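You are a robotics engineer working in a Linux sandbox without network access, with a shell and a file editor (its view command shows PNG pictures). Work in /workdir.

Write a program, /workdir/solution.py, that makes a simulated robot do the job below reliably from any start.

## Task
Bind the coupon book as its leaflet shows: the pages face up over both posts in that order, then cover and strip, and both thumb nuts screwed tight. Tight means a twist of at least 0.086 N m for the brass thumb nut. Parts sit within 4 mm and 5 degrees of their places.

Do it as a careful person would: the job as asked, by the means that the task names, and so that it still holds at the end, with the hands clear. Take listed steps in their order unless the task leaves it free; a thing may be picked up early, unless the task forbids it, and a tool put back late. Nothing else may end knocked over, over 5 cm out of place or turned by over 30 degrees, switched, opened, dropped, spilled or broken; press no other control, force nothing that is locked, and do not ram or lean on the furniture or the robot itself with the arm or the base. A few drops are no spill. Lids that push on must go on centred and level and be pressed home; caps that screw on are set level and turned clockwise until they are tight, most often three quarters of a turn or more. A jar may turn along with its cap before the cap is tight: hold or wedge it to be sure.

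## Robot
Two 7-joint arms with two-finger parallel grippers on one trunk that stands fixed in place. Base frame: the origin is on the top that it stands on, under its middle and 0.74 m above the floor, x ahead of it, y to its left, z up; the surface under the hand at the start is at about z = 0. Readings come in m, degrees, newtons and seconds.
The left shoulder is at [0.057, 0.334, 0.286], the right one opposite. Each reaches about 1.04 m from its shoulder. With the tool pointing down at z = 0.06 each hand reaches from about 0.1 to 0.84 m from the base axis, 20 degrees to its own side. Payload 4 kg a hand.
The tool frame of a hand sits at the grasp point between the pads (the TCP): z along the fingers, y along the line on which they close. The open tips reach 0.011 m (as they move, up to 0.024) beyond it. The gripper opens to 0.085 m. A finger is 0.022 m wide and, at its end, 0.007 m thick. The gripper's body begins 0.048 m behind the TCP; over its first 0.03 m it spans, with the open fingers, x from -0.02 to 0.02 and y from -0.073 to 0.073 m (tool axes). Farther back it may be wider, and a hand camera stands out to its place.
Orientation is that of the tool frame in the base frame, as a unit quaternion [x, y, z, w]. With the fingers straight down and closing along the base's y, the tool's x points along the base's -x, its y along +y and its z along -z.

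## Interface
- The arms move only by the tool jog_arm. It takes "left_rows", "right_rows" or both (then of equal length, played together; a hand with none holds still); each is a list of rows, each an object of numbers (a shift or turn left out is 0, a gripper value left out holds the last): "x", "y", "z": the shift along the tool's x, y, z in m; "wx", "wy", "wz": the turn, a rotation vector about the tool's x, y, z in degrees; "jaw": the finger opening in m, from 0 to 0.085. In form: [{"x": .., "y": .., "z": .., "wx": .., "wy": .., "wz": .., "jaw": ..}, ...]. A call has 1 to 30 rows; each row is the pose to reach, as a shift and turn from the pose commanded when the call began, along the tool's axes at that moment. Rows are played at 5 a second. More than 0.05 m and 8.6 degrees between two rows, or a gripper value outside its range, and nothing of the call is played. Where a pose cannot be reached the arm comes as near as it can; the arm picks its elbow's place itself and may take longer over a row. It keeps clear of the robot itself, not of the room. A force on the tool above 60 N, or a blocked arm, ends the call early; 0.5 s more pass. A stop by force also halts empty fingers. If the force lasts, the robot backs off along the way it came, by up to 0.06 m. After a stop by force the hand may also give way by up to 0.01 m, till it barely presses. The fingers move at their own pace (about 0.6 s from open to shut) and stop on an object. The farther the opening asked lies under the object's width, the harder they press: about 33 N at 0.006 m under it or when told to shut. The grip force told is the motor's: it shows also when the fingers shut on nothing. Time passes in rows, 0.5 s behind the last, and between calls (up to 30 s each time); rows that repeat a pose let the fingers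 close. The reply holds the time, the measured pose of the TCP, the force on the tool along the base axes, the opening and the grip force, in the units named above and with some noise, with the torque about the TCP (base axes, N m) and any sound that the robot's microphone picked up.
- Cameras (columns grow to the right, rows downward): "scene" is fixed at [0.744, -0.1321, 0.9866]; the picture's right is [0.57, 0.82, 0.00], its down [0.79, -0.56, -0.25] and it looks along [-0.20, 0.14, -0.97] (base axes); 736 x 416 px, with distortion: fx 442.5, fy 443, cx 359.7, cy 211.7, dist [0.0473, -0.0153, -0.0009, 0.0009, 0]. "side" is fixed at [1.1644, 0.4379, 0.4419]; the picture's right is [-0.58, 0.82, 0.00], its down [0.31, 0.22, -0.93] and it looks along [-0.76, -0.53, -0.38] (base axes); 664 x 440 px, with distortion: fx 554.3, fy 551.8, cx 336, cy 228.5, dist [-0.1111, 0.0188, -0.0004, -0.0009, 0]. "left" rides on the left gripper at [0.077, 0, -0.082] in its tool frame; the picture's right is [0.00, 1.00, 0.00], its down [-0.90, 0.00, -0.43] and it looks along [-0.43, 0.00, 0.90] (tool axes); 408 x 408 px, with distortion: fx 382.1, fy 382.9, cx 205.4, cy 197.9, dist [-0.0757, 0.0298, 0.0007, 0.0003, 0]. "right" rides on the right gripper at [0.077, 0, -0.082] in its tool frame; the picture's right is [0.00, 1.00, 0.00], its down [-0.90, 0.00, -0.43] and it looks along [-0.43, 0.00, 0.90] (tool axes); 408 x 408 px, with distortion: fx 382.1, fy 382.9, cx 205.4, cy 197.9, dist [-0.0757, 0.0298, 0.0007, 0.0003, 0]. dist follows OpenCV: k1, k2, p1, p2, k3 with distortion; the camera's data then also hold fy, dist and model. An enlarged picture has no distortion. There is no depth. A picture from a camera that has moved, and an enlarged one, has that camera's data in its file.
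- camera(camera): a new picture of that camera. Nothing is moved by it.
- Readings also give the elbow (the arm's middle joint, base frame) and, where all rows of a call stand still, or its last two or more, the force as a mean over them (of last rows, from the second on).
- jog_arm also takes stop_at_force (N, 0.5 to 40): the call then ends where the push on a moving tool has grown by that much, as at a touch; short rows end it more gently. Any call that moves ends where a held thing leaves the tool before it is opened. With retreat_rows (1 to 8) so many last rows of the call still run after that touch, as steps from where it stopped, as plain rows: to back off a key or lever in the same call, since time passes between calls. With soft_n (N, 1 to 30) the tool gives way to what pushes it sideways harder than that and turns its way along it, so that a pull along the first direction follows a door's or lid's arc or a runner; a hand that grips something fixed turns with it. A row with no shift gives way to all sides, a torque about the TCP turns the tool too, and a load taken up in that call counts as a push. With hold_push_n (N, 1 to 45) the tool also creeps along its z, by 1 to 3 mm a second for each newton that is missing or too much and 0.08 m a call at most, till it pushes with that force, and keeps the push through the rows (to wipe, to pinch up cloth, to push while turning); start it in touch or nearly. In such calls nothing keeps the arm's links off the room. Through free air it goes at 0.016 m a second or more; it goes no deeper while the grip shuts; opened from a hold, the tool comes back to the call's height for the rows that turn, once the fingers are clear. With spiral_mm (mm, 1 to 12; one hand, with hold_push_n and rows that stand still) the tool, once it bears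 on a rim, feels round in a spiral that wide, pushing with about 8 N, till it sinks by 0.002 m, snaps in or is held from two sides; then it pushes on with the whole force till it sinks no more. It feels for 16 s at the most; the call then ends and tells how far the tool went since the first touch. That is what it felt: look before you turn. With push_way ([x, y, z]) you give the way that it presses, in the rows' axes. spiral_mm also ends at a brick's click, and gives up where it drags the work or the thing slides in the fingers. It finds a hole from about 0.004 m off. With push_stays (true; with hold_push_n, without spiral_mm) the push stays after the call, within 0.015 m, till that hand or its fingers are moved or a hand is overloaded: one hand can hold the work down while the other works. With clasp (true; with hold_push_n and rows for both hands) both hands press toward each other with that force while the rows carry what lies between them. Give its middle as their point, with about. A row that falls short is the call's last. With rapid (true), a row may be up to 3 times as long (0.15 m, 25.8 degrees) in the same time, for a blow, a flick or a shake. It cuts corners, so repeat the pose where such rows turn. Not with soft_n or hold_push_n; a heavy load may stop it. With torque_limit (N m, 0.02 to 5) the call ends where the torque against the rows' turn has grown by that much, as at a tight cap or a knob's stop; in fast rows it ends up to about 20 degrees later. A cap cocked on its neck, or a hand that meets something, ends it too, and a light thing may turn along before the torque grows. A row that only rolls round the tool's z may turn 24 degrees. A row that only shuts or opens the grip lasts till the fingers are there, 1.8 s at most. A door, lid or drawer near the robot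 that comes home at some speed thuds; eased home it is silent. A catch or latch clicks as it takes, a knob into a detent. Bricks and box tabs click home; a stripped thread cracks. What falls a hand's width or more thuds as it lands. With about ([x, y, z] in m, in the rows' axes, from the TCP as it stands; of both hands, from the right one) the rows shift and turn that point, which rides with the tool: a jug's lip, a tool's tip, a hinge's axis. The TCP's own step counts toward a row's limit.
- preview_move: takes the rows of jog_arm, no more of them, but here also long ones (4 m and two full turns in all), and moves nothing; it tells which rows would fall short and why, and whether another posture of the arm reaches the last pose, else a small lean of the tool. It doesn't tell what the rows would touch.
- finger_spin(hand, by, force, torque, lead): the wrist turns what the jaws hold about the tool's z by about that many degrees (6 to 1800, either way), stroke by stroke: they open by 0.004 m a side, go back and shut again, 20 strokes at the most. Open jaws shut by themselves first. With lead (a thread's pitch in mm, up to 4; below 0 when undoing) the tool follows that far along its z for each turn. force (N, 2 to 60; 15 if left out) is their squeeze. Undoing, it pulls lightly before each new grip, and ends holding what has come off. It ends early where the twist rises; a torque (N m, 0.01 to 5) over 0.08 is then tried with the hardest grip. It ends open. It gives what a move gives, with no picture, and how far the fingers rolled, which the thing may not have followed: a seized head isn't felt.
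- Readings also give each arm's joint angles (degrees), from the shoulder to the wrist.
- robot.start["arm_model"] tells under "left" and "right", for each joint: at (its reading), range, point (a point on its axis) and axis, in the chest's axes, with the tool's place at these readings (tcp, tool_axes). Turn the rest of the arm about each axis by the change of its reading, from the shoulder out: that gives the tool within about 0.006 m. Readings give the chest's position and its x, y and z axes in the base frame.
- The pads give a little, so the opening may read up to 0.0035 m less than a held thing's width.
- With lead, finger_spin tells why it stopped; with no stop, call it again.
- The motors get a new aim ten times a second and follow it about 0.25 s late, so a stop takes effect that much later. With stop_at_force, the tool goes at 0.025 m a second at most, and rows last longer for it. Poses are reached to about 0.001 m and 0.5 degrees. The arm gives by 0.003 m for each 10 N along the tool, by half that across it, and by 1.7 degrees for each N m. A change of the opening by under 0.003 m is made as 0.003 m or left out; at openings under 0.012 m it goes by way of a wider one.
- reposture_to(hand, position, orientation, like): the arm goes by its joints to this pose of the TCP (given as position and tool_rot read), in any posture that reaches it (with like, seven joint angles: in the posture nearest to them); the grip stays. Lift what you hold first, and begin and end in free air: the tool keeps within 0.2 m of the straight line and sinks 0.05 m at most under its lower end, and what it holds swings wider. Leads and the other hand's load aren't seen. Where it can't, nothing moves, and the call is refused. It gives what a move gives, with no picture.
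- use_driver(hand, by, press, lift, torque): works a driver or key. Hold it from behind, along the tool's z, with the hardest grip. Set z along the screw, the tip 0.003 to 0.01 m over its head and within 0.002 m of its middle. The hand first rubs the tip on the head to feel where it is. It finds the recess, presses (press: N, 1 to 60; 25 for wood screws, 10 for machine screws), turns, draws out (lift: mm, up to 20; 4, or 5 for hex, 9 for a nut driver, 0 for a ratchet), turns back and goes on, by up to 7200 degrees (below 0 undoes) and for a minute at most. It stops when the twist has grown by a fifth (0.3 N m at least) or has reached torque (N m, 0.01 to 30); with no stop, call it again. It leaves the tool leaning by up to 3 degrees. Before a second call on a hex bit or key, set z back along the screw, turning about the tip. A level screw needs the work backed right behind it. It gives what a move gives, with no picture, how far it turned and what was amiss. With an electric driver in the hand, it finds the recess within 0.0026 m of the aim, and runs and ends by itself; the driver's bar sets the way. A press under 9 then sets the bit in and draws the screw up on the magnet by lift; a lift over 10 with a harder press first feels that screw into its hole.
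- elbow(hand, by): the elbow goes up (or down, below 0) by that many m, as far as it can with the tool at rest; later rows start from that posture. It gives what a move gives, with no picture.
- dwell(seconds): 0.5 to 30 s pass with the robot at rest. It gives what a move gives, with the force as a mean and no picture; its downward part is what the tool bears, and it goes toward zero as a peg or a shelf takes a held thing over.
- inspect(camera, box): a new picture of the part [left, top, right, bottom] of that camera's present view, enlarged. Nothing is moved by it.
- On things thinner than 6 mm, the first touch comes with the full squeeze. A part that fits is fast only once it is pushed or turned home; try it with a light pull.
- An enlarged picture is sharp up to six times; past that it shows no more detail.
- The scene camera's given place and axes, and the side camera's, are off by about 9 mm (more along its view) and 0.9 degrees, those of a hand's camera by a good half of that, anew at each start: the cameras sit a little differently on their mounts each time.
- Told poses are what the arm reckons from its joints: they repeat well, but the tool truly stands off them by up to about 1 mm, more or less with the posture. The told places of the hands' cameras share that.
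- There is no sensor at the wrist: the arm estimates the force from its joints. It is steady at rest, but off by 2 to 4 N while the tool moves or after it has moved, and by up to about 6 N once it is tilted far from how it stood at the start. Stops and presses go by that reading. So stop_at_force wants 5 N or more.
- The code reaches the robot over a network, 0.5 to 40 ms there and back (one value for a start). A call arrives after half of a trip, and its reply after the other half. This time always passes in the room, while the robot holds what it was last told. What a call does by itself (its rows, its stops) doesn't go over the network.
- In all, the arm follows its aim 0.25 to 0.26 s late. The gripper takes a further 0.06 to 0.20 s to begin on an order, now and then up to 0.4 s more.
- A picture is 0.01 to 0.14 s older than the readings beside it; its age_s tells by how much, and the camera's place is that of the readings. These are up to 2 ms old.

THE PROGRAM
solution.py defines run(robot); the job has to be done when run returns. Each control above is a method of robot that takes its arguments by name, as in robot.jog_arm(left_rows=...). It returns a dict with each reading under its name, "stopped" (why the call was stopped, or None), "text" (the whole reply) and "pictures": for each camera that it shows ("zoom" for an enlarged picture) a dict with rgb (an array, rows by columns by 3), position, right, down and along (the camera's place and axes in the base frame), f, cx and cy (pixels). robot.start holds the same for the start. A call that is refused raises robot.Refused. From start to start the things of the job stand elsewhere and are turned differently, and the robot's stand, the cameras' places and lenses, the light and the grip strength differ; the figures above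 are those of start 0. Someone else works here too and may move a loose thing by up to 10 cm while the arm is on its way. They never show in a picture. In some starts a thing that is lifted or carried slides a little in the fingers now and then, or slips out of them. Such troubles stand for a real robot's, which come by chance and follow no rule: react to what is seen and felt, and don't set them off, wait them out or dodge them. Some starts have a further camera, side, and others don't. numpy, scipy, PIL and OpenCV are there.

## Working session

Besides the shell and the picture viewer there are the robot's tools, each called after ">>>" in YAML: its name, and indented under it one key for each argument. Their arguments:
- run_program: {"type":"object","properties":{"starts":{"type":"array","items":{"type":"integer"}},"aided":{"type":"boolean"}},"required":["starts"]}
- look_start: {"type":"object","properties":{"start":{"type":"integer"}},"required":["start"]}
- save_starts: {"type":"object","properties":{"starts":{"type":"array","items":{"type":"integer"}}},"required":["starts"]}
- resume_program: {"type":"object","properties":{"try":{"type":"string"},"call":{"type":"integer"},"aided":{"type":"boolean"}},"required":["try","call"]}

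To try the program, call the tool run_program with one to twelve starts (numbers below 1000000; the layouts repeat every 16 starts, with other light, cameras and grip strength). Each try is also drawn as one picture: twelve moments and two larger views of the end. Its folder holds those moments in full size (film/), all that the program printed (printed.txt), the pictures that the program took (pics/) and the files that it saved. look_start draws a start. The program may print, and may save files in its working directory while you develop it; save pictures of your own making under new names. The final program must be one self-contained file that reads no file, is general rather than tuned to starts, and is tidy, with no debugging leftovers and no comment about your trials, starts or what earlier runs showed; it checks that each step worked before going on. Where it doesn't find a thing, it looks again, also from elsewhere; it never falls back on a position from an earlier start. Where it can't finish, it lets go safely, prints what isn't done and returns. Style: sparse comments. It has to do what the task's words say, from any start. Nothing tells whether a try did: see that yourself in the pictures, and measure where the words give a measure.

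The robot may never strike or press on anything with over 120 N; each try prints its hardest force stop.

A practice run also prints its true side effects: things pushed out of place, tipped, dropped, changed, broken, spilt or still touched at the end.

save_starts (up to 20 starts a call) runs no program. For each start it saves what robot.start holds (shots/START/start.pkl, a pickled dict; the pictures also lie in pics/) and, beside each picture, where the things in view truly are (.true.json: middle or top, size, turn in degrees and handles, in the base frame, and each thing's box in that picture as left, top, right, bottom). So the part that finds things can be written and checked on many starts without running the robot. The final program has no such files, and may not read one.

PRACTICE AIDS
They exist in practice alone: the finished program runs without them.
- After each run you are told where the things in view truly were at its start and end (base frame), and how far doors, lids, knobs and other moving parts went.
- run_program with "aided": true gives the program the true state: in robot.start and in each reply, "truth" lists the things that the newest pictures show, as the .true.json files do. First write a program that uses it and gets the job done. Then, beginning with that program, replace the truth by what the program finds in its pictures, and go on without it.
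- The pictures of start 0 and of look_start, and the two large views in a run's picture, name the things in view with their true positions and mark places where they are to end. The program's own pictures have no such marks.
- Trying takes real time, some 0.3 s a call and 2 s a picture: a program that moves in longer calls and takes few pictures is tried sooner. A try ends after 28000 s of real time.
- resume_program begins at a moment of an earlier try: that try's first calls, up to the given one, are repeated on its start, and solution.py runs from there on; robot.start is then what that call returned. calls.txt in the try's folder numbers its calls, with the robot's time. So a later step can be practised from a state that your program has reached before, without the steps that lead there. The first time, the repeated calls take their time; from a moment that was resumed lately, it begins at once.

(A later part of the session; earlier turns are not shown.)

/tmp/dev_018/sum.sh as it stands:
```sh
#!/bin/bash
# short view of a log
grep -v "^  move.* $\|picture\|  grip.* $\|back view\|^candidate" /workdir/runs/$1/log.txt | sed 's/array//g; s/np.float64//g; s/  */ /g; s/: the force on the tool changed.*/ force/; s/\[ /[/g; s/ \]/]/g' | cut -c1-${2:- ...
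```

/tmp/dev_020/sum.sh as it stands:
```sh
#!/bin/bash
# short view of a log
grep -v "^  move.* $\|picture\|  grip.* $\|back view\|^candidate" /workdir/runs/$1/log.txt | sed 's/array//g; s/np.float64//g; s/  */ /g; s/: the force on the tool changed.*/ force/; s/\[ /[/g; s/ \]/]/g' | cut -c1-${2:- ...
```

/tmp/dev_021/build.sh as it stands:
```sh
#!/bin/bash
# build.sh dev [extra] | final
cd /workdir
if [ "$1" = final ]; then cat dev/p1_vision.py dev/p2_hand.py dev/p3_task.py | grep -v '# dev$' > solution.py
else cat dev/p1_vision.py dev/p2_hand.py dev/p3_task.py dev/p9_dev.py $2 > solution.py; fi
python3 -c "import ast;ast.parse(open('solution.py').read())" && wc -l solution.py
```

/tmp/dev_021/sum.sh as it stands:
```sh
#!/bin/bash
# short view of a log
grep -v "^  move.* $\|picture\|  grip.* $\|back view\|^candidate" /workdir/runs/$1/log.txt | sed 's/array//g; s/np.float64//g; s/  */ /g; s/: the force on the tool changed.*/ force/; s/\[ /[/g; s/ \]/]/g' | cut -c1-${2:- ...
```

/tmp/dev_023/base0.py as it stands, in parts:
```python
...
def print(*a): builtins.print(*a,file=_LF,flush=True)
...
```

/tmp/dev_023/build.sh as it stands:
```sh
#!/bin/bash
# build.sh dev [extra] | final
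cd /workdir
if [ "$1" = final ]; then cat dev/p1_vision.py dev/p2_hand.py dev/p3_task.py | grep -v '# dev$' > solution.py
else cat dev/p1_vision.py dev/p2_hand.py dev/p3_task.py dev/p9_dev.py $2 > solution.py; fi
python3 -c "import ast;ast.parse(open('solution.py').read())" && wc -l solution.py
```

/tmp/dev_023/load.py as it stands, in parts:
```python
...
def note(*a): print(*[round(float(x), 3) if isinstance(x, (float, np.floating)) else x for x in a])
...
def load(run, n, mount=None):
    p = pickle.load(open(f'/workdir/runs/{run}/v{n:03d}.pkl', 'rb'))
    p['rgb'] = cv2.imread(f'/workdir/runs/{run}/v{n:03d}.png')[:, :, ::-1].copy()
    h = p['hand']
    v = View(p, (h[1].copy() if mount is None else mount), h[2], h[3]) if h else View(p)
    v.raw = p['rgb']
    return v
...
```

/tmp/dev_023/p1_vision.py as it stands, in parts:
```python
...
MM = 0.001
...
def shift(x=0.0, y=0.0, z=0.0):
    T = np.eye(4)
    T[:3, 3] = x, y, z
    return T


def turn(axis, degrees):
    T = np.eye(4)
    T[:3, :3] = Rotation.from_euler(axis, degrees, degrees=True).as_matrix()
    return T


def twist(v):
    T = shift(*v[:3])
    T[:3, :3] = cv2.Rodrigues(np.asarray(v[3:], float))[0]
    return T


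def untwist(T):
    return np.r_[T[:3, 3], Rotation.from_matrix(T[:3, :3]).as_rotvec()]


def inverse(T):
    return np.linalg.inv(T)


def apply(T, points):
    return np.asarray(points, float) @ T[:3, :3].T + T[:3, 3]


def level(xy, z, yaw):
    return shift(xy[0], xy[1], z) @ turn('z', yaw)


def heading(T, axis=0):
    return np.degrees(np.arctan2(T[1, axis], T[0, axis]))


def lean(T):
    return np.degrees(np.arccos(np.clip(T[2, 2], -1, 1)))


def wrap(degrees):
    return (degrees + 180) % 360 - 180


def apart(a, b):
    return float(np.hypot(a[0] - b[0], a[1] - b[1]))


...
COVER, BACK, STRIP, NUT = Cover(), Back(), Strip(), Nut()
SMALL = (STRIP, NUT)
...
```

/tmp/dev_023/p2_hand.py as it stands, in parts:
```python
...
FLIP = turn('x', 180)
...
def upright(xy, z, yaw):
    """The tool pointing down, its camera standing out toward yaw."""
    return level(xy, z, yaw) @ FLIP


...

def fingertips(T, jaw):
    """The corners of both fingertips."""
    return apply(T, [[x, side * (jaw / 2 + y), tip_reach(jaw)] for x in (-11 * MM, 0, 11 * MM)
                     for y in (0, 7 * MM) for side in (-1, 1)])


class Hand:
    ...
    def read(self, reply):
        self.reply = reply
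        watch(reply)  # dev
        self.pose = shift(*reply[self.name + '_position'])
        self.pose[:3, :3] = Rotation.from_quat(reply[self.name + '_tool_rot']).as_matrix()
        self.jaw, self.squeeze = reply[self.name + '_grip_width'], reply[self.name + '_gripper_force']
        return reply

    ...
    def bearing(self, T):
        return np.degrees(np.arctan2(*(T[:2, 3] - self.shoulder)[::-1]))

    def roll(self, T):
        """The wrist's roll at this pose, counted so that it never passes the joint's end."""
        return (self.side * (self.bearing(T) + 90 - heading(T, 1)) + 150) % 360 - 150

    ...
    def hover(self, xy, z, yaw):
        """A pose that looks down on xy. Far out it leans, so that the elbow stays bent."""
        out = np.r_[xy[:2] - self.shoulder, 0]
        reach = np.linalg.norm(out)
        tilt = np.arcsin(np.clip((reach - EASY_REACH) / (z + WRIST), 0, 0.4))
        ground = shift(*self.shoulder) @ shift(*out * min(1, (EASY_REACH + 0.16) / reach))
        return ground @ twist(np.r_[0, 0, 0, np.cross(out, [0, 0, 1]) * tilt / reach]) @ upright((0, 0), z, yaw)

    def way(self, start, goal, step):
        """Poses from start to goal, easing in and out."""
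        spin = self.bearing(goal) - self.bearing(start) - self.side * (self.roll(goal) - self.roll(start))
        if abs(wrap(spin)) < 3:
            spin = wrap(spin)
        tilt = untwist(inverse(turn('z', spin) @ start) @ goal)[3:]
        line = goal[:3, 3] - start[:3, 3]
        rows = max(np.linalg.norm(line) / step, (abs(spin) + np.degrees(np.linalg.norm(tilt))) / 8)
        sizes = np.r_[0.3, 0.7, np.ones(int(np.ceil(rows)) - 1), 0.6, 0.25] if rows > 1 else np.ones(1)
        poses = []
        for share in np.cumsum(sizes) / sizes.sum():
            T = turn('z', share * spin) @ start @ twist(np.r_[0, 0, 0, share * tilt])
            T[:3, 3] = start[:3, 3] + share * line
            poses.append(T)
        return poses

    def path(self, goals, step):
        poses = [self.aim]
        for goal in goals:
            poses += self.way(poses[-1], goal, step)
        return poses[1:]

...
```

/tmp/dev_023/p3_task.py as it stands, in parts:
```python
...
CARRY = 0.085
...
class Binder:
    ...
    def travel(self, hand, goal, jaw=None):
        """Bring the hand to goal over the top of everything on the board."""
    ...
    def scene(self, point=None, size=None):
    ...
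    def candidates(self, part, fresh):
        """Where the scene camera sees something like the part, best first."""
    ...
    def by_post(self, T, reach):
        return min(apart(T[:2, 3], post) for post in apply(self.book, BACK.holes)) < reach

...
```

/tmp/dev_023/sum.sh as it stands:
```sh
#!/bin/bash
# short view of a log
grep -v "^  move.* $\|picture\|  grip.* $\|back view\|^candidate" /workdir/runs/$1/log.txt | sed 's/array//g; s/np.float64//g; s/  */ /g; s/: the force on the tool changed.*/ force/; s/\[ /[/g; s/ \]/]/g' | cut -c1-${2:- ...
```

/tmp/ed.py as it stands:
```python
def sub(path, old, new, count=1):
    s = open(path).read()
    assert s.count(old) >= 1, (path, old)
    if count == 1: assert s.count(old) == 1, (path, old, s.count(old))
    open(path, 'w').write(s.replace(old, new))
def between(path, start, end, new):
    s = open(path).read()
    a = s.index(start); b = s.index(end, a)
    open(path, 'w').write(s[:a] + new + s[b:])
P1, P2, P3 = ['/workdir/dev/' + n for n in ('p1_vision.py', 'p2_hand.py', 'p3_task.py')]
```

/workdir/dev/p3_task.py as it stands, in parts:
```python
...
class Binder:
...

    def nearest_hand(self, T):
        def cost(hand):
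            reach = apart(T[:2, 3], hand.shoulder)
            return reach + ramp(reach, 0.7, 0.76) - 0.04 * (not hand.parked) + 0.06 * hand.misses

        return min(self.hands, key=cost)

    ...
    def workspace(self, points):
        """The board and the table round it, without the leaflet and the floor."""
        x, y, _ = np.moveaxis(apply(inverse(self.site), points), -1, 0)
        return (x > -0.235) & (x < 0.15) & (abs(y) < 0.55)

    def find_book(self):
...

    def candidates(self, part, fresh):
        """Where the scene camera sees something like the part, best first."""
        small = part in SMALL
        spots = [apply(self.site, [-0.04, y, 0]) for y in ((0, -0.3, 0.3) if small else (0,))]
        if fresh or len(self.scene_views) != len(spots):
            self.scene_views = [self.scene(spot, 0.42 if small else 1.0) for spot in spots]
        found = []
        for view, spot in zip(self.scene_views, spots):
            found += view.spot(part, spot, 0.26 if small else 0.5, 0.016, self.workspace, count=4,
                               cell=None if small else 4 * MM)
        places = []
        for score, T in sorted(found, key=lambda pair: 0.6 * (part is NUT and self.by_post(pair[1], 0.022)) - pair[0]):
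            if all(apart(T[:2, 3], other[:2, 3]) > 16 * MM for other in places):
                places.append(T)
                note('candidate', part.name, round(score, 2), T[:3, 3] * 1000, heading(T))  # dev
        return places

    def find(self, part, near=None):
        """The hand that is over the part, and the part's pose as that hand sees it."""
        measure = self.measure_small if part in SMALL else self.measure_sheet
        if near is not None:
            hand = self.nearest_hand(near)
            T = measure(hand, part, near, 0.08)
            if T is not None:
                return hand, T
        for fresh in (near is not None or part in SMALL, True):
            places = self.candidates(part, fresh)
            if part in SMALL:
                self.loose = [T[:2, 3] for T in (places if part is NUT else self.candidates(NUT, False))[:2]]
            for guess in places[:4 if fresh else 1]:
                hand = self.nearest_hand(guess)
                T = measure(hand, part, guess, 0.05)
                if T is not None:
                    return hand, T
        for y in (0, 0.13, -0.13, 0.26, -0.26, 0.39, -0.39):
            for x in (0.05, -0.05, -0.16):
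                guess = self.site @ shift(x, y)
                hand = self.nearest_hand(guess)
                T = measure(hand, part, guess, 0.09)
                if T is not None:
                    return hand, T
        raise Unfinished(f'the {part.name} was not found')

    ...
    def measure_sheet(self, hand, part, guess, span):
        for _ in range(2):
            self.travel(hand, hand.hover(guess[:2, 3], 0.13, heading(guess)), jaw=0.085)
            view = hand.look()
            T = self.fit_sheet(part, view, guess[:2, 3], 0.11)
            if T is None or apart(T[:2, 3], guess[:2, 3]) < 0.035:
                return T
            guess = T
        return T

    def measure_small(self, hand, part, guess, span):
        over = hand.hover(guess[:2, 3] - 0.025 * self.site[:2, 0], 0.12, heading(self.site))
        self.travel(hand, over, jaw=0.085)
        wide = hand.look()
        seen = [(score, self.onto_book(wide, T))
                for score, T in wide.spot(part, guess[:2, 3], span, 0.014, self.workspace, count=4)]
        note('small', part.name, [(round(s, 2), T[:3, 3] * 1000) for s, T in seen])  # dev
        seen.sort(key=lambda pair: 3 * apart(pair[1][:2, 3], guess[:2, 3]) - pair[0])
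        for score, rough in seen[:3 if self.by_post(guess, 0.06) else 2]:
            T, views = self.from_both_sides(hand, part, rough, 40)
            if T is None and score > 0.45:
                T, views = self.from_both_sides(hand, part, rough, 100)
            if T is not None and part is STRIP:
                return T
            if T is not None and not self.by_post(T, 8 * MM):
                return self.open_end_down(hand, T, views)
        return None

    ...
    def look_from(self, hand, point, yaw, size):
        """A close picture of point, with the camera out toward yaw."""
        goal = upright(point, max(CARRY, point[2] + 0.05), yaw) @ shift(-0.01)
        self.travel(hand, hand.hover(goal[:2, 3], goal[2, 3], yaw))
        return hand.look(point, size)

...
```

View /workdir/runs/023_start61/film.png

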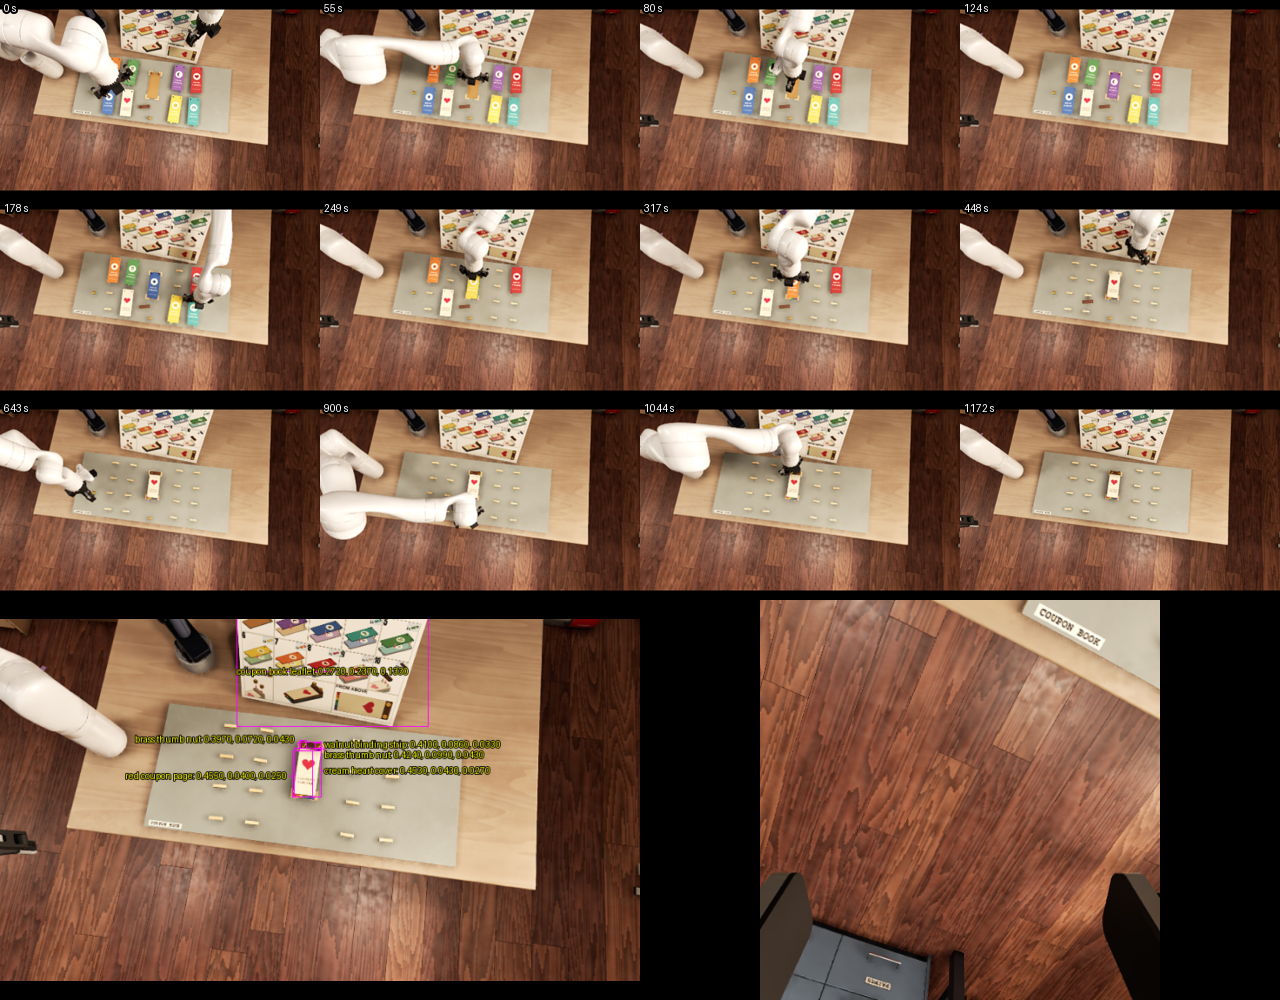

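```bash
cd /workdir; cat /tmp/ed.py; cat dev/load.py; cat > /tmp/e1.py <<'EOF'
exec(open('/tmp/ed.py').read())
sub(P2, '''def fingertips(T, jaw):''', '''def swing(T):
    """The tool's lean, as a level rotation vector in the base frame, and its yaw without that lean."""
    vector = np.cross(T[:3, 2], [0, 0, 1]) / np.sinc(lean(T @ FLIP) / 180)
    return vector, heading(twist(np.r_[0, 0, 0, -vector]) @ T)


def fingertips(T, jaw):''')
between(P2, '''        spin = self.bearing(goal) - self.bearing(start)''', '''    def path(self''', '''        (tilt, yaw), (last_tilt, last_yaw) = swing(start), swing(goal)
        spin = self.bearing(goal) - self.bearing(start) - self.side * (self.roll(goal) - self.roll(start))
        spin += wrap(last_yaw - yaw - spin)
        if abs(wrap(spin)) < 3:
            spin = wrap(spin)
        first = np.r_[start[:3, 3], tilt]
        change = np.r_[goal[:3, 3], last_tilt] - first
        rows = max(np.linalg.norm(change[:3]) / step, (abs(spin) + np.degrees(np.linalg.norm(change[3:]))) / 8)
        sizes = np.r_[0.3, 0.7, np.ones(int(np.ceil(rows)) - 1), 0.6, 0.25] if rows > 1 else np.ones(1)
        return [twist(first + share * change) @ upright((0, 0), 0, yaw + share * spin)
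                for share in np.cumsum(sizes) / sizes.sum()]

''')
EOF
python3 /tmp/e1.py; sed -n '/def way/,/def rows/p' dev/p2_hand.py
```

```text
def sub(path, old, new, count=1):
    s = open(path).read()
    assert s.count(old) >= 1, (path, old)
    if count == 1: assert s.count(old) == 1, (path, old, s.count(old))
    open(path, 'w').write(s.replace(old, new))
def between(path, start, end, new):
    s = open(path).read()
    a = s.index(start); b = s.index(end, a)
    open(path, 'w').write(s[:a] + new + s[b:])
P1, P2, P3 = ['/workdir/dev/' + n for n in ('p1_vision.py', 'p2_hand.py', 'p3_task.py')]
import pickle, cv2, numpy as np
exec(open('/workdir/dev/p1_vision.py').read()); exec(open('/workdir/dev/p2_hand.py').read())
def watch(r): pass
def note(*a): print(*[round(float(x), 3) if isinstance(x, (float, np.floating)) else x for x in a])
exec(open('/workdir/dev/p3_task.py').read())
np.set_printoptions(precision=2, suppress=True, linewidth=250)
def load(run, n, mount=None):
    p = pickle.load(open(f'/workdir/runs/{run}/v{n:03d}.pkl', 'rb'))
    p['rgb'] = cv2.imread(f'/workdir/runs/{run}/v{n:03d}.png')[:, :, ::-1].copy()
    h = p['hand']
    v = View(p, (h[1].copy() if mount is None else mount), h[2], h[3]) if h else View(p)
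    v.raw = p['rgb']
    return v
def draw(view, pts, img=None, col=(0,255,0), k=1):
    if img is None: img = cv2.resize(view.raw[:, :, ::-1].copy(), None, fx=k, fy=k, interpolation=cv2.INTER_CUBIC)
    for u in view.project(np.asarray(pts)):
        cv2.circle(img, tuple(int(round(((c + 0.5) * k - 0.5) * 16)) for c in u), 16, col, -1, cv2.LINE_AA, 4)
    return img
def edge_pts(part, view, T):
    eye = apply(inverse(T), view.pose[:3, 3])
    return apply(T, part.edges(eye, np.linalg.norm(eye) / view.f)[0])
def load5(start, name, mount):
    from scipy.spatial.transform import Rotation
    p = pickle.load(open(f'/workdir/runs/005_start{start}/{name}.pkl', 'rb'))
    t = p.get('tool'); tool = None
    if t:
        tool = shift(*t[0]); tool[:3, :3] = t[1]
    v = View(p, mount, tool, t[2] if t else None); v.raw = p['rgb']
    return v
    def way(self, start, goal, step):
        """Poses from start to goal, easing in and out."""
        (tilt, yaw), (last_tilt, last_yaw) = swing(start), swing(goal)
        spin = self.bearing(goal) - self.bearing(start) - self.side * (self.roll(goal) - self.roll(start))
        spin += wrap(last_yaw - yaw - spin)
        if abs(wrap(spin)) < 3:
            spin = wrap(spin)
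        first = np.r_[start[:3, 3], tilt]
        change = np.r_[goal[:3, 3], last_tilt] - first
        rows = max(np.linalg.norm(change[:3]) / step, (abs(spin) + np.degrees(np.linalg.norm(change[3:]))) / 8)
        sizes = np.r_[0.3, 0.7, np.ones(int(np.ceil(rows)) - 1), 0.6, 0.25] if rows > 1 else np.ones(1)
        return [twist(first + share * change) @ upright((0, 0), 0, yaw + share * spin)
                for share in np.cumsum(sizes) / sizes.sum()]

    def path(self, goals, step):
        poses = [self.aim]
        for goal in goals:
            poses += self.way(poses[-1], goal, step)
        return poses[1:]

    def rows(self, poses, jaw=None):
```

```bash
cd /workdir; cat > /tmp/e2.py <<'EOF'
exec(open('/tmp/ed.py').read())
sub(P3, '''    def nearest_hand(self, T):''', '''    def peer(self, hand, point, z, yaw):
        """Bring the open hand over point for a look, but not so near the leaflet that its camera could brush it."""
        beyond = max(0, apply(inverse(self.site), point)[0] - 0.105)
        self.travel(hand, hand.hover(point[:2] - beyond * self.site[:2, 0], z, yaw), jaw=0.085)

    def nearest_hand(self, T):''')
sub(P3, '''        """The board and the table round it, without the leaflet and the floor."""
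        x, y, _ = np.moveaxis(apply(inverse(self.site), points), -1, 0)
        return (x > -0.235) & (x < 0.15) & (abs(y) < 0.55)
''', '''        """The board and the table round it as far as a hand reaches, without the leaflet and the floor."""
        x, y, _ = np.moveaxis(apply(inverse(self.site), points), -1, 0)
        reach = np.min([np.linalg.norm(points[..., :2] - hand.shoulder, axis=-1) for hand in self.hands], axis=0)
        return (x > -0.235) & (x < 0.15) & (abs(y) < 0.55) & (reach < 0.85)
''')
between(P3, '''    def candidates(self, part, fresh):''', '''        for y in (0, 0.13, -0.13''', '''    def candidates(self, part, fresh, share=0.0):
        """Where the scene camera sees something like the part, best first, down to this share of the best score."""
        small = part in SMALL
        spots = [apply(self.site, [-0.04, y, 0]) for y in ((0, -0.3, 0.3) if small else (0,))]
        if fresh or len(self.scene_views) != len(spots):
            self.scene_views = [self.scene(spot, 0.42 if small else 1.0) for spot in spots]
        found = []
        for view, spot in zip(self.scene_views, spots):
            found += view.spot(part, spot, 0.26 if small else 0.5, 0.016, self.workspace, count=4,
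                               cell=None if small else 4 * MM)
        found = [(score * (0.1 if part is NUT and self.by_post(T, 0.022) else 1), T) for score, T in found]
        found.sort(key=lambda pair: -pair[0])
        places = []
        for score, T in found:
            if score >= share * found[0][0] and all(apart(T[:2, 3], other[:2, 3]) > 16 * MM for other in places):
                places.append(T)
                note('candidate', part.name, round(score, 2), T[:3, 3] * 1000, heading(T))  # dev
        return places

    def find(self, part, near=None):
        """The hand that is over the part, and the part's pose as that hand sees it."""
        measure = self.measure_small if part in SMALL else self.measure_sheet
        if near is not None:
            hand = self.nearest_hand(near)
            T = measure(hand, part, near, 0.08)
            if T is not None:
                return hand, T
        # A part that is gone from its place has most likely been moved, so faint likenesses come last.
        for fresh, share in ((near is not None or part in SMALL, 0.7), (True, 0.7), (True, 0)):
            places = self.candidates(part, fresh, share)
            if part in SMALL:
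                self.loose = [T[:2, 3] for T in self.candidates(NUT, False)[:2]]
            for guess in places[:2 if share else 5]:
                hand = self.nearest_hand(guess)
                T = measure(hand, part, guess, 0.05)
                if T is not None:
                    return hand, T
''')
sub(P3, '''            self.travel(hand, hand.hover(guess[:2, 3], 0.13, heading(guess)), jaw=0.085)
''', '''            self.peer(hand, guess[:3, 3], 0.13, heading(guess))
''')
sub(P3, '''        over = hand.hover(guess[:2, 3] - 0.025 * self.site[:2, 0], 0.12, heading(self.site))
        self.travel(hand, over, jaw=0.085)
''', '''        self.peer(hand, guess[:3, 3] - 0.025 * self.site[:3, 0], 0.12, heading(self.site))
''')
sub(P3, '''        goal = upright(point, max(CARRY, point[2] + 0.05), yaw) @ shift(-0.01)
        self.travel(hand, hand.hover(goal[:2, 3], goal[2, 3], yaw))
''', '''        self.peer(hand, apply(level(point, 0, yaw), [-0.01, 0, 0]), max(CARRY, point[2] + 0.05), yaw)
''')
EOF
python3 /tmp/e2.py; dev/build.sh dev; cat > /tmp/t_way.py <<'EOF'
exec(open('/workdir/dev/load.py').read())
class R: start = pickle.load(open('/workdir/shots/0/start.pkl','rb'))
rng = np.random.default_rng(0)
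worst = np.zeros(3)
for name in ('left','right'):
    h = Hand(R, name)
    for _ in range(500):
        Ts = [upright(rng.uniform([0.2,-0.4],[0.8,0.4]), rng.uniform(0.03,0.3), rng.uniform(-180,180)) @ turn('y', rng.choice([0,0,62,-25,17])) @ turn('x', rng.normal()*2) for _ in range(2)]
        if rng.random() < 0.3: Ts = [h.hover(rng.uniform([0.6,-0.4],[0.9,0.4]), 0.085, rng.uniform(-180,180)) for _ in range(2)]
        P = [Ts[0]] + h.way(*Ts, 0.048)
        d = np.array([untwist(inverse(a) @ b) for a, b in zip(P, P[1:])])
        worst = np.maximum(worst, [abs(P[-1]-Ts[1]).max(), np.linalg.norm(d[:,:3],axis=1).max(), np.degrees(np.linalg.norm(d[:,3:],axis=1).max())])
print(worst*[1e6,1000,1])
a = upright((0.4,0.1),0.1,30); print(upright((0.4,0.1),0.085,30) @ shift(-0.01) [:, :], apply(level((0.4,0.1), 0, 30), [-0.01, 0, 0]))
EOF
python3 /tmp/t_way.py; grep -h "^candidate nut" runs/023_start6[0-3]/log.txt | head -50
```

```text
1498 solution.py
[ 0.   45.12  7.77]
[[ 0.87  0.5   0.    0.39]
 [ 0.5  -0.87 -0.    0.1 ]
 [ 0.    0.   -1.    0.09]
 [ 0.    0.    0.    1.  ]] [0.39 0.1  0.  ]
candidate nut 0.82 [ 543.1  -158.24   16.  ] 0.0
candidate nut 0.73 [ 619.23 -391.99   16.  ] 0.0
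candidate nut 0.36 [ 511.85 -110.74   16.  ] 0.0
candidate nut 0.16 [346.98  20.51  16.  ] 0.0
candidate nut 0.15 [ 430.48 -310.74   16.  ] 0.0
candidate nut 0.16 [ 371.85 -126.99   16.  ] 0.0
candidate nut 0.81 [ 543.1  -158.24   16.  ] 0.0
candidate nut 0.73 [ 619.23 -391.99   16.  ] 0.0
candidate nut 0.36 [ 510.6  -110.74   16.  ] 0.0
candidate nut 0.16 [348.23  20.51  16.  ] 0.0
candidate nut 0.15 [ 430.48 -310.74   16.  ] 0.0
candidate nut 0.27 [ 370.6  -125.74   16.  ] 0.0
candidate nut 0.18 [369.35 -78.24  16.  ] 0.0
candidate nut 0.74 [ 619.23 -391.99   16.  ] 0.0
candidate nut 0.39 [ 513.1  -111.99   16.  ] 0.0
candidate nut 0.16 [348.23  20.51  16.  ] 0.0
candidate nut 0.15 [ 430.48 -310.74   16.  ] 0.0
candidate nut 0.69 [369.35 -80.74  16.  ] 0.0
candidate nut 0.24 [ 370.6  -125.74   16.  ] 0.0
candidate nut 0.75 [ 298.83 -232.49   16.  ] 0.0
candidate nut 0.73 [580.53 -82.43  16.  ] 0.0
candidate nut 0.37 [498.83 -18.74  16.  ] 0.0
candidate nut 0.17 [386.78  67.57  16.  ] 0.0
candidate nut 0.74 [580.53 -82.43  16.  ] 0.0
candidate nut 0.74 [ 297.58 -233.74   16.  ] 0.0
candidate nut 0.37 [498.83 -18.74  16.  ] 0.0
candidate nut 0.17 [386.78  67.57  16.  ] 0.0
candidate nut 0.74 [ 298.03 -233.68   16.  ] 0.0
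candidate nut 0.73 [580.53 -82.43  16.  ] 0.0
candidate nut 0.38 [498.83 -18.74  16.  ] 0.0
candidate nut 0.32 [386.78  68.82  16.  ] 0.0
candidate nut 0.76 [580.53 -82.43  16.  ] 0.0
candidate nut 0.38 [498.48 -18.62  16.  ] 0.0
candidate nut 0.8 [416.78 101.32  16.  ] 0.0
candidate nut 0.29 [386.78  68.82  16.  ] 0.0
candidate nut 0.82 [577.66 -82.72  16.  ] 0.0
candidate nut 0.71 [636.41 -58.97  16.  ] 0.0
candidate nut 0.42 [498.23 -20.05  16.  ] 0.0
candidate nut 0.3 [223.23 -57.55  16.  ] 0.0
candidate nut 0.28 [235.73 -45.05  16.  ] 0.0
candidate nut 0.28 [470.85 192.1   16.  ] 0.0
candidate nut 0.28 [293.23  13.7   16.  ] 0.0
candidate nut 0.27 [535.85 257.1   16.  ] 0.0
candidate nut 0.82 [577.66 -82.72  16.  ] 0.0
candidate nut 0.71 [636.41 -58.97  16.  ] 0.0
candidate nut 0.42 [498.23 -20.05  16.  ] 0.0
candidate nut 0.3 [223.23 -57.55  16.  ] 0.0
candidate nut 0.29 [235.73 -45.05  16.  ] 0.0
candidate nut 0.28 [293.23  13.7   16.  ] 0.0
candidate nut 0.28 [470.85 192.1   16.  ] 0.0
```

```bash
cd /workdir; cat dev/x2.py; cat dev/x3.py; cat dev/x1.py
```

```text
_look = Binder.look_at_posts
_count = {}
def _dropping(self, hand, part):
    rng = self.__dict__.setdefault('rng', np.random.default_rng(int(self.robot.start['pictures']['scene']['rgb'].sum()) % 100000))
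    if 'due' not in self.__dict__:
        self.due = {PAGES[rng.integers(7)].name: {0}, 'cover': {0} if rng.random() < 0.4 else (), 'strip': {0} if rng.random() < 0.6 else (), 'nut': {int(rng.integers(2))}}
    if hand.aim[2, 3] > 0.07 and self.__dict__.pop('fresh', False):
        k = _count[part.name] = _count.get(part.name, -1) + 1
        if k in self.due.get(part.name, ()):
            off = rng.uniform(-1, 1, 2) * [0.02, 0.035] - [0.012, 0] if rng.random() < 0.6 else rng.uniform(-1, 1, 2) * [0.008, 0.012]
            note('INJECT drop', part.name, off * 1000)
            hand.move(shift(*(hand.book[:3, :2] @ off)) @ hand.aim)
            hand.grip(part.width + 8 * MM); hand.wait(); hand.move(raised(hand.aim, 0.02)); hand.grip(part.width - 6 * MM)
    return _look(self, hand, part)
Binder.look_at_posts = _dropping
_thread = Binder.thread
def _fresh(self, *a):
    self.fresh = True
    return _thread(self, *a)
Binder.thread = _fresh


def run(robot):
    b = Binder(robot)
    for hand in b.hands:
        b.unfold(hand)
    b.find_book()
    plain = Hand.grip
    for part in (PAGES[0], NUT):
        def probing(self, jaw):
            if jaw < part.width:
                for under in (1, 2, 3, 4, 5, 6, 8):
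                    plain(self, part.width - under * MM)
                    a = self.squeeze
                    self.wait()
                    print(part.name, 'under', under, self.jaw, a, self.squeeze)
                    plain(self, part.width + 8 * MM)
                plain(self, part.width - 3 * MM)
                a = self.squeeze
                plain(self, part.width - 6 * MM)
                print(part.name, '3 then 6', self.jaw, a, self.squeeze)
                plain(self, part.width + 8 * MM)
            else:
                plain(self, jaw)
        Hand.grip = probing
        hand, T = b.find(part)
        b.pick(hand, part, T, 0)
        Hand.grip = plain
    b.withdraw()

def run(robot):
    b = Binder(robot)
    for h in b.hands: b.unfold(h)
    b.find_book()
    b.bind(STRIP, [0, 1]); b.stack += STRIP.thick
    for post, dz in ((0, 1.3), (1, 3.5)):
        h, held, T = b.fetch(NUT, None, 0)
        if held is None: h, held, T = b.fetch(NUT, None, 1)
        held[2, 3] -= dz * MM
        note('THREAD', b.thread(h, NUT, held, [post]))
    b.withdraw()
```

>>> run_program:
  starts: [61,7,77]

```text
start 61: the program ran to its end; ended at 1025 s after 426 calls; force stops 0; side effects: none; picture: runs/024_start61/film.png
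truly, at the start (base frame, m): purple coupon page middle [0.504, 0.167, 0.019], turned 43.0 degrees; blue coupon page middle [0.379, -0.195, 0.019], turned 48.0 degrees; teal coupon page middle [0.69, 0.116, 0.019], turned 47.0 degrees; green coupon page middle [0.328, -0.01, 0.019], turned 42.0 degrees; yellow coupon page middle [0.622, 0.049, 0.019], turned 42.0 degrees; orange coupon page middle [0.261, -0.077, 0.019], turned 47.0 degrees; red coupon page middle [0.572, 0.235, 0.019], turned 48.0 degrees; cream heart cover middle [0.443, -0.125, 0.02], turned 47.0 degrees; walnut binding strip middle [0.515, -0.065, 0.013], turned -123.0 degrees; brass thumb nut middle [0.294, -0.231, 0.015], turned 116.0 degrees; brass thumb nut middle [0.578, -0.081, 0.015], turned 41.0 degrees; coupon book leaflet middle [0.275, 0.237, 0.133], turned 40.0 degrees; coupon book board middle [0.474, 0.021, 0.009], turned 45.0 degrees; coupon book back middle [0.453, 0.042, 0.027], turned 45.0 degrees
truly, at the end (base frame, m): purple coupon page middle [0.456, 0.04, 0.013], turned 45.0 degrees; blue coupon page middle [0.456, 0.04, 0.015], turned 45.0 degrees; teal coupon page middle [0.456, 0.04, 0.017], turned 45.0 degrees; green coupon page middle [0.456, 0.04, 0.019], turned 45.0 degrees; yellow coupon page middle [0.456, 0.04, 0.021], turned 45.0 degrees; orange coupon page middle [0.455, 0.039, 0.023], turned 45.0 degrees; red coupon page middle [0.456, 0.04, 0.025], turned 45.0 degrees; cream heart cover middle [0.453, 0.042, 0.027], turned 45.0 degrees; walnut binding strip middle [0.411, 0.085, 0.033], turned -136.0 degrees; brass thumb nut middle [0.424, 0.098, 0.043], turned 34.0 degrees; brass thumb nut middle [0.398, 0.071, 0.043], turned -67.0 degrees; coupon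 book leaflet middle [0.275, 0.237, 0.133], turned 40.0 degrees

start 7: the program ran to its end; ended at 1467 s after 649 calls; force stops 0; side effects: none; picture: runs/024_start7/film.png
truly, at the start (base frame, m): purple coupon page middle [0.328, 0.009, 0.019], turned 133.0 degrees; blue coupon page middle [0.69, -0.116, 0.019], turned 138.0 degrees; teal coupon page middle [0.379, 0.195, 0.019], turned 137.0 degrees; green coupon page middle [0.505, -0.167, 0.019], turned 132.0 degrees; yellow coupon page middle [0.446, 0.127, 0.019], turned 132.0 degrees; orange coupon page middle [0.572, -0.234, 0.019], turned 137.0 degrees; red coupon page middle [0.26, 0.077, 0.019], turned 138.0 degrees; cream heart cover middle [0.62, -0.052, 0.02], turned 137.0 degrees; walnut binding strip middle [0.528, 0.085, 0.013], turned 83.0 degrees; brass thumb nut middle [0.762, -0.12, 0.015], turned -37.0 degrees; brass thumb nut middle [0.573, -0.019, 0.015], turned 95.0 degrees; coupon book back middle [0.453, -0.042, 0.027], turned 135.0 degrees; coupon book board middle [0.474, -0.021, 0.009], turned 135.0 degrees; coupon book leaflet middle [0.26, -0.226, 0.133], turned 133.0 degrees
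truly, at the end (base frame, m): purple coupon page middle [0.455, -0.04, 0.013], turned 135.0 degrees; blue coupon page middle [0.455, -0.041, 0.015], turned 135.0 degrees; teal coupon page middle [0.455, -0.041, 0.017], turned 135.0 degrees; green coupon page middle [0.455, -0.041, 0.019], turned 135.0 degrees; yellow coupon page middle [0.455, -0.041, 0.021], turned 134.0 degrees; orange coupon page middle [0.455, -0.041, 0.023], turned 135.0 degrees; red coupon page middle [0.455, -0.041, 0.025], turned 134.0 degrees; cream heart cover middle [0.452, -0.043, 0.027], turned 135.0 degrees; walnut binding strip middle [0.41, -0.086, 0.033], turned 134.0 degrees; brass thumb nut middle [0.396, -0.072, 0.043], turned 12.0 degrees; brass thumb nut middle [0.423, -0.099, 0.043], turned 81.0 degrees; coupon book leaflet middle [0.26, -0.226, 0.133], turned 133.0 degrees

start 77: the program ran to its end; ended at 999 s after 413 calls; force stops 0; side effects: none; picture: runs/024_start77/film.png
truly, at the start (base frame, m): purple coupon page middle [0.504, 0.167, 0.019], turned 43.0 degrees; blue coupon page middle [0.379, -0.195, 0.019], turned 48.0 degrees; teal coupon page middle [0.69, 0.116, 0.019], turned 47.0 degrees; green coupon page middle [0.328, -0.01, 0.019], turned 42.0 degrees; yellow coupon page middle [0.622, 0.049, 0.019], turned 42.0 degrees; orange coupon page middle [0.261, -0.077, 0.019], turned 47.0 degrees; red coupon page middle [0.572, 0.235, 0.019], turned 48.0 degrees; cream heart cover middle [0.443, -0.125, 0.02], turned 47.0 degrees; walnut binding strip middle [0.515, -0.065, 0.013], turned -123.0 degrees; brass thumb nut middle [0.294, -0.231, 0.015], turned 116.0 degrees; brass thumb nut middle [0.578, -0.081, 0.015],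 turned 41.0 degrees; coupon book leaflet middle [0.275, 0.237, 0.133], turned 40.0 degrees; coupon book back middle [0.453, 0.042, 0.027], turned 45.0 degrees; coupon book board middle [0.474, 0.021, 0.009], turned 45.0 degrees
truly, at the end (base frame, m): purple coupon page middle [0.456, 0.041, 0.013], turned 45.0 degrees; blue coupon page middle [0.455, 0.041, 0.015], turned 45.0 degrees; teal coupon page middle [0.455, 0.041, 0.017], turned 45.0 degrees; green coupon page middle [0.455, 0.041, 0.019], turned 45.0 degrees; yellow coupon page middle [0.455, 0.041, 0.021], turned 45.0 degrees; orange coupon page middle [0.455, 0.041, 0.023], turned 45.0 degrees; red coupon page middle [0.455, 0.041, 0.025], turned 45.0 degrees; cream heart cover middle [0.453, 0.043, 0.027], turned 45.0 degrees; walnut binding strip middle [0.41, 0.086, 0.033], turned -135.0 degrees; brass thumb nut middle [0.424, 0.099, 0.043], turned 10.0 degrees; brass thumb nut middle [0.397, 0.072, 0.043], turned -76.0 degrees; coupon book leaflet middle [0.275, 0.237, 0.133], turned 40.0 degrees
```

```bash
cd /workdir; grep WATCH runs/024*/log.txt; dev/sum.sh 024_start7 200 | awk '/grasp strip/{f=1} f' | head -150; python3 dev/t_arm.py 024
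```

```text
grasp strip [67.67 271.89 30.94] 60.134 0.0 room 12.053 roll 39.61 of 10 (0.008, 5.0, 0)
small strip [((0.44), ([57.67, 273.14, 14.])), ((0.41), ([115.17, 214.39, 14.])), ((0.35), ([43.92, 245.64, 14.]))]
fit strip [55.24 265.36 3.27] -113.546 61.563 [0.3]
fit strip [64.29 270.79 4.83] -124.176 77.968 [0.39]
small strip [((0.48), ([70.79, 269.46, 14.]))]
fit strip [70.41 273.93 9.85] -166.27 66.361 [0.6]
fit strip [65.59 271.62 10.8] -134.472 60.275 [0.33]
small strip [((0.64), ([507.23, -28.37, 14.]))]
fit strip [508.07 -28.15 31.18] 60.0 0.0 [0.]
small strip [((0.53), ([74.54, 274.46, 14.])), ((0.35), ([54.54, 249.46, 14.]))]
fit strip [60.69 270.55 3.87] -143.582 57.777 [0.44]
fit strip [60.43 267.59 15.27] -114.776 69.31 [0.43]
fit strip [59.21 259.65 21.63] -119.504 60.006 [0.3]
small strip [((0.63), ([502.78, -32.39, 34.]))]
fit strip [506.22 -31.9 31.82] -130.0 0.0 [0.]
small strip [((0.45), ([73.29, 269.46, 14.]))]
fit strip [68.66 275.44 8.04] -132.143 56.28 [0.54]
small strip [((0.63), ([501.47, -33.69, 34.]))]
fit strip [504.63 -33.58 30.83] -130.0 0.0 [0.]
small strip [((1.54), ([525.98, 80.38, 14.])), ((0.34), ([523.48, 111.63, 14.])), ((0.31), ([520.98, 50.38, 14.]))]
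fit strip [526.15 83.87 12.8] -97.318 0.947 [0.93]
grasp strip [525.86 83.9 30.47] 172.682 0.947 room 7.113 roll -49.029 of 20 (0.056, 0.0, None)
still there [0.04 0.12 0.14] 0.96
held strip [0.28 -0.32 16.67] [-0.31 0.85 -0.1] 0.917 (0, 0, 0) was [0.31 0. 16.69]
around back [0.12 0.03 0.15] 0.019 0.797 (0, 0)
held strip [0.7 -0.86 16.5] [-0.69 1.06 -0.2] 0.842 (0, 0, 0) was [0.28 -0.32 16.67]
sunk 14.412 holes [0.2 -0.46]
around strip [0.48 -0.12 -0.54] 0.443 0.936 (0, 0)
seated strip [0.51 -0.12 -0.43 0.45 -0.12 -0.65] 0.443
small nut [((0.94), ([759.92, -119.94, 14.])), ((0.29), ([721.17, -93.69, 14.])), ((0.21), ([712.42, -82.44, 14.]))]
fit nut [760.32 -119.52 13.9] 90.776 0.795 [0.84]
shade top [1.0570828914642334, 1.0917260646820068]
grasp nut [757.89 -120.92 37.76] -150.0 15.0 room 7.904 roll 13.09 of 840 (0.015, 1.6, -15)
still there [-0.59 -0.2 0.5] 0.832
lay 0.371 [529.78 31.23 38.95] -74.85 67.463
 preview every row is in reach
 move right [529.78 31.23 32.95] miss [1.52 0.02 4.3] [-0. -0.24 -0.07] F [-0.1, -0.9, 0.1] jaw 0.015 21.7 q [0. 74. -72. 78. -119. -64. 35.] 932.6 stopped in row 12 (right hand) force
small nut [((0.71), ([529.1 , 33.76, 14.])), ((0.44), ([572.85, -19.99, 14.])), ((0.3), ([512.85, 0.01, 14.]))]
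fit nut [528.73 34.04 15.74] 88.306 7.837 [0.77]
shade top [0.9672216176986694, 1.000573992729187]
grasp nut [528.73 34.04 37.6] -120.0 0.0 room 9.743 roll 22.039 of 168 (0.015, 0.0, None)
still there [-0.24 -0.27 0.15] 0.83
held nut [-0.44 -0.37 21.26] [-8.81 1.31 -117.61] 0.931 (0, 0, 0) was [-0.55 0. 21.26]
around back [0.34 0.1 0.12] 0.006 0.814 (0, 0)
 move right [392.52 -73.76 65.13] miss [0.43 0.19 3.84] [0.21 0.12 0.13] F [1.0, -1.4, 1.0] jaw 0.015 21.7 q [2. 46. -57. 116. -116. -46. -52.] 972.5 stopped in row 9 (right hand) force
sunk 3.13
around strip [-0.04 -0.07 -0.36] 0.207 0.825 (0, 0)
around nut [-0.16 -0.16 5.33] 0.269 0.888 (0, 0)
spin 720 0.12 720.0 None [396. -72.7 65.] 0.573 [13.9, 40.9, -35.1, 108.1, -146.0, -42.4, -81.2] 1034.6
spin 720 0.12 720.0 None [395.9 -72.2 65.1] 0.344 [13.1, 41.0, -36.6, 108.8, -143.8, -42.1, -83.2] 1087.7
spin 720 0.12 720.0 None [396.1 -72.1 64.] 0.162 [12.8, 41.5, -36.9, 108.5, -143.8, -42.4, -83.0] 1141.2
spin 720 0.12 38.0 the twist at the wrist rose to the torque asked for [395.1 -72.2 64.7] 0.115 [-5.2, 71.3, -84.6, 108.4, -106.3, -79.1, 75.4] 1160.8
spin 60 0.16 60.0 None [395.5 -72.8 67.6] 0.0 [1.0, 51.4, -59.5, 108.3, -124.8, -55.1, 21.0] 1169.8
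around strip [0.87 0.17 -0.06] 0.285 0.813 (0, 0)
around nut [0.48 -0.3 1.25] 0.237 0.826 (0, 0)
small nut [((0.41), ([572.23, -20.87, 14.])), ((0.22), ([523.48, -22.12, 14.]))]
fit nut [571.99 -20.24 15.28] 90.52 6.999 [0.76]
shade top [1.0828328132629395, 0.9990570545196533]
grasp nut [571.99 -20.24 37.14] -135.0 0.0 room 9.283 roll 13.648 of 168 (0.015, 0.0, None)
still there [-0.17 0.01 0.06] 0.846
held nut [0.3 -0.43 21.52] [-7.88 1.92 -135.03] 0.953 (0, 0, 0) was [0.15 0. 21.52]
around back [-0.32 -0.39 0.14] 0.004 0.839 (0, 0)
 move right [419.56 -100.7 65.56] miss [0.7 0.21 3.48] [0.13 0.06 -0.15] F [2.1, -1.5, 0.5] jaw 0.015 21.9 q [-2. 44. -52. 114. -124. -42. -39.] 1219.8 stopped in row 8 (right hand) force
sunk 3.458
around strip [0.18 0.38 -0.12] 0.189 0.711 (3, 3)
around nut [0.1 -0.56 5.84] 0.456 0.797 (0, 0)
spin 720 0.12 720.0 None [422. -99.1 65.8] 0.584 [10.6, 40.7, -33.1, 107.1, -147.6, -42.4, -79.3] 1282.5
spin 720 0.12 720.0 None [422.4 -99.3 65.1] 0.486 [9.4, 41.2, -35.0, 107.5, -145.1, -42.5, -81.9] 1335.6
spin 720 0.12 680.0 it turns too hard, or the strokes slip, at about 0.11 N m [422.6 -98.6 64.2] 0.362 [2.5, 45.7, -46.4, 107.0, -135.6, -47.5, -60.8] 1396.8
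spin 720 0.12 2.0 the twist at the wrist rose to the torque asked for [421.5 -99.4 67.] 0.115 [-9.6, 68.2, -81.2, 107.0, -108.8, -75.8, 60.3] 1412.4
spin 60 0.16 46.0 the twist at the wrist rose to the torque asked for [422.2 -99.7 67.5] 0.344 [-8.3, 62.2, -74.1, 107.1, -113.5, -68.5, 27.5] 1428.5
around strip [0.33 0.18 -0.23] 0.197 0.735 (0, 0)
around nut [-0.23 -0.51 0.58] 0.625 0.835 (0, 0)
spin 90 0.12 70.0 the twist at the wrist rose to the torque asked for [395.1 -73. 64.6] 0.512 [-3.0, 59.0, -70.2, 108.9, -115.5, -63.6, 25.7] 1457.7
024_start61 13
     [120. 120. 190. 272. 266. 214.] left 653.26 150.07  30.46 [  -4.   68.  -51.   64. -129.  -69.   -2.] 184.6
     [171. 186. 170. 170. 124.  60.] left 539.39 263.54  29.75 [ -22.   57.  -52.   98. -125.  -54.  -11.] 332.7
     [171. 186. 170. 170. 124.  60.] left 539.37 263.55  32.51 [ -22.   57.  -52.   98. -125.  -54.  -10.] 333.4
024_start7 7
     [ 88.  88. 180. 299. 312. 279.] right 529.78  31.23  32.95 [   0.   74.  -72.   78. -119.  -64.   35.] 932.6
     [ 92.  90. 164. 224. 189. 123.] right 395.59 -72.58  65.86 [  -5.   75.  -88.  108. -104.  -84.   66.] 1092.2
     [405. 409. 296. 213. 136.  71.] left 294.95 -21.83  30.34 [  32.   46.  -37.  110. -137.  -39. -139.] 101.0
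024_start77 13
     [118. 118. 192. 278. 273. 218.] left 653.47 150.1   30.44 [  -3.   68.  -51.   63. -129.  -70.   -2.] 186.0
     [171. 186. 170. 170. 123.  59.] left 539.46 263.63  30.8  [ -22.   57.  -51.   97. -127.  -54.   -9.] 330.4
     [171. 186. 170. 170. 123.  59.] left 539.46 263.63  30.8  [ -22.   57.  -51.   97. -127.  -54.   -9.] 330.4
```

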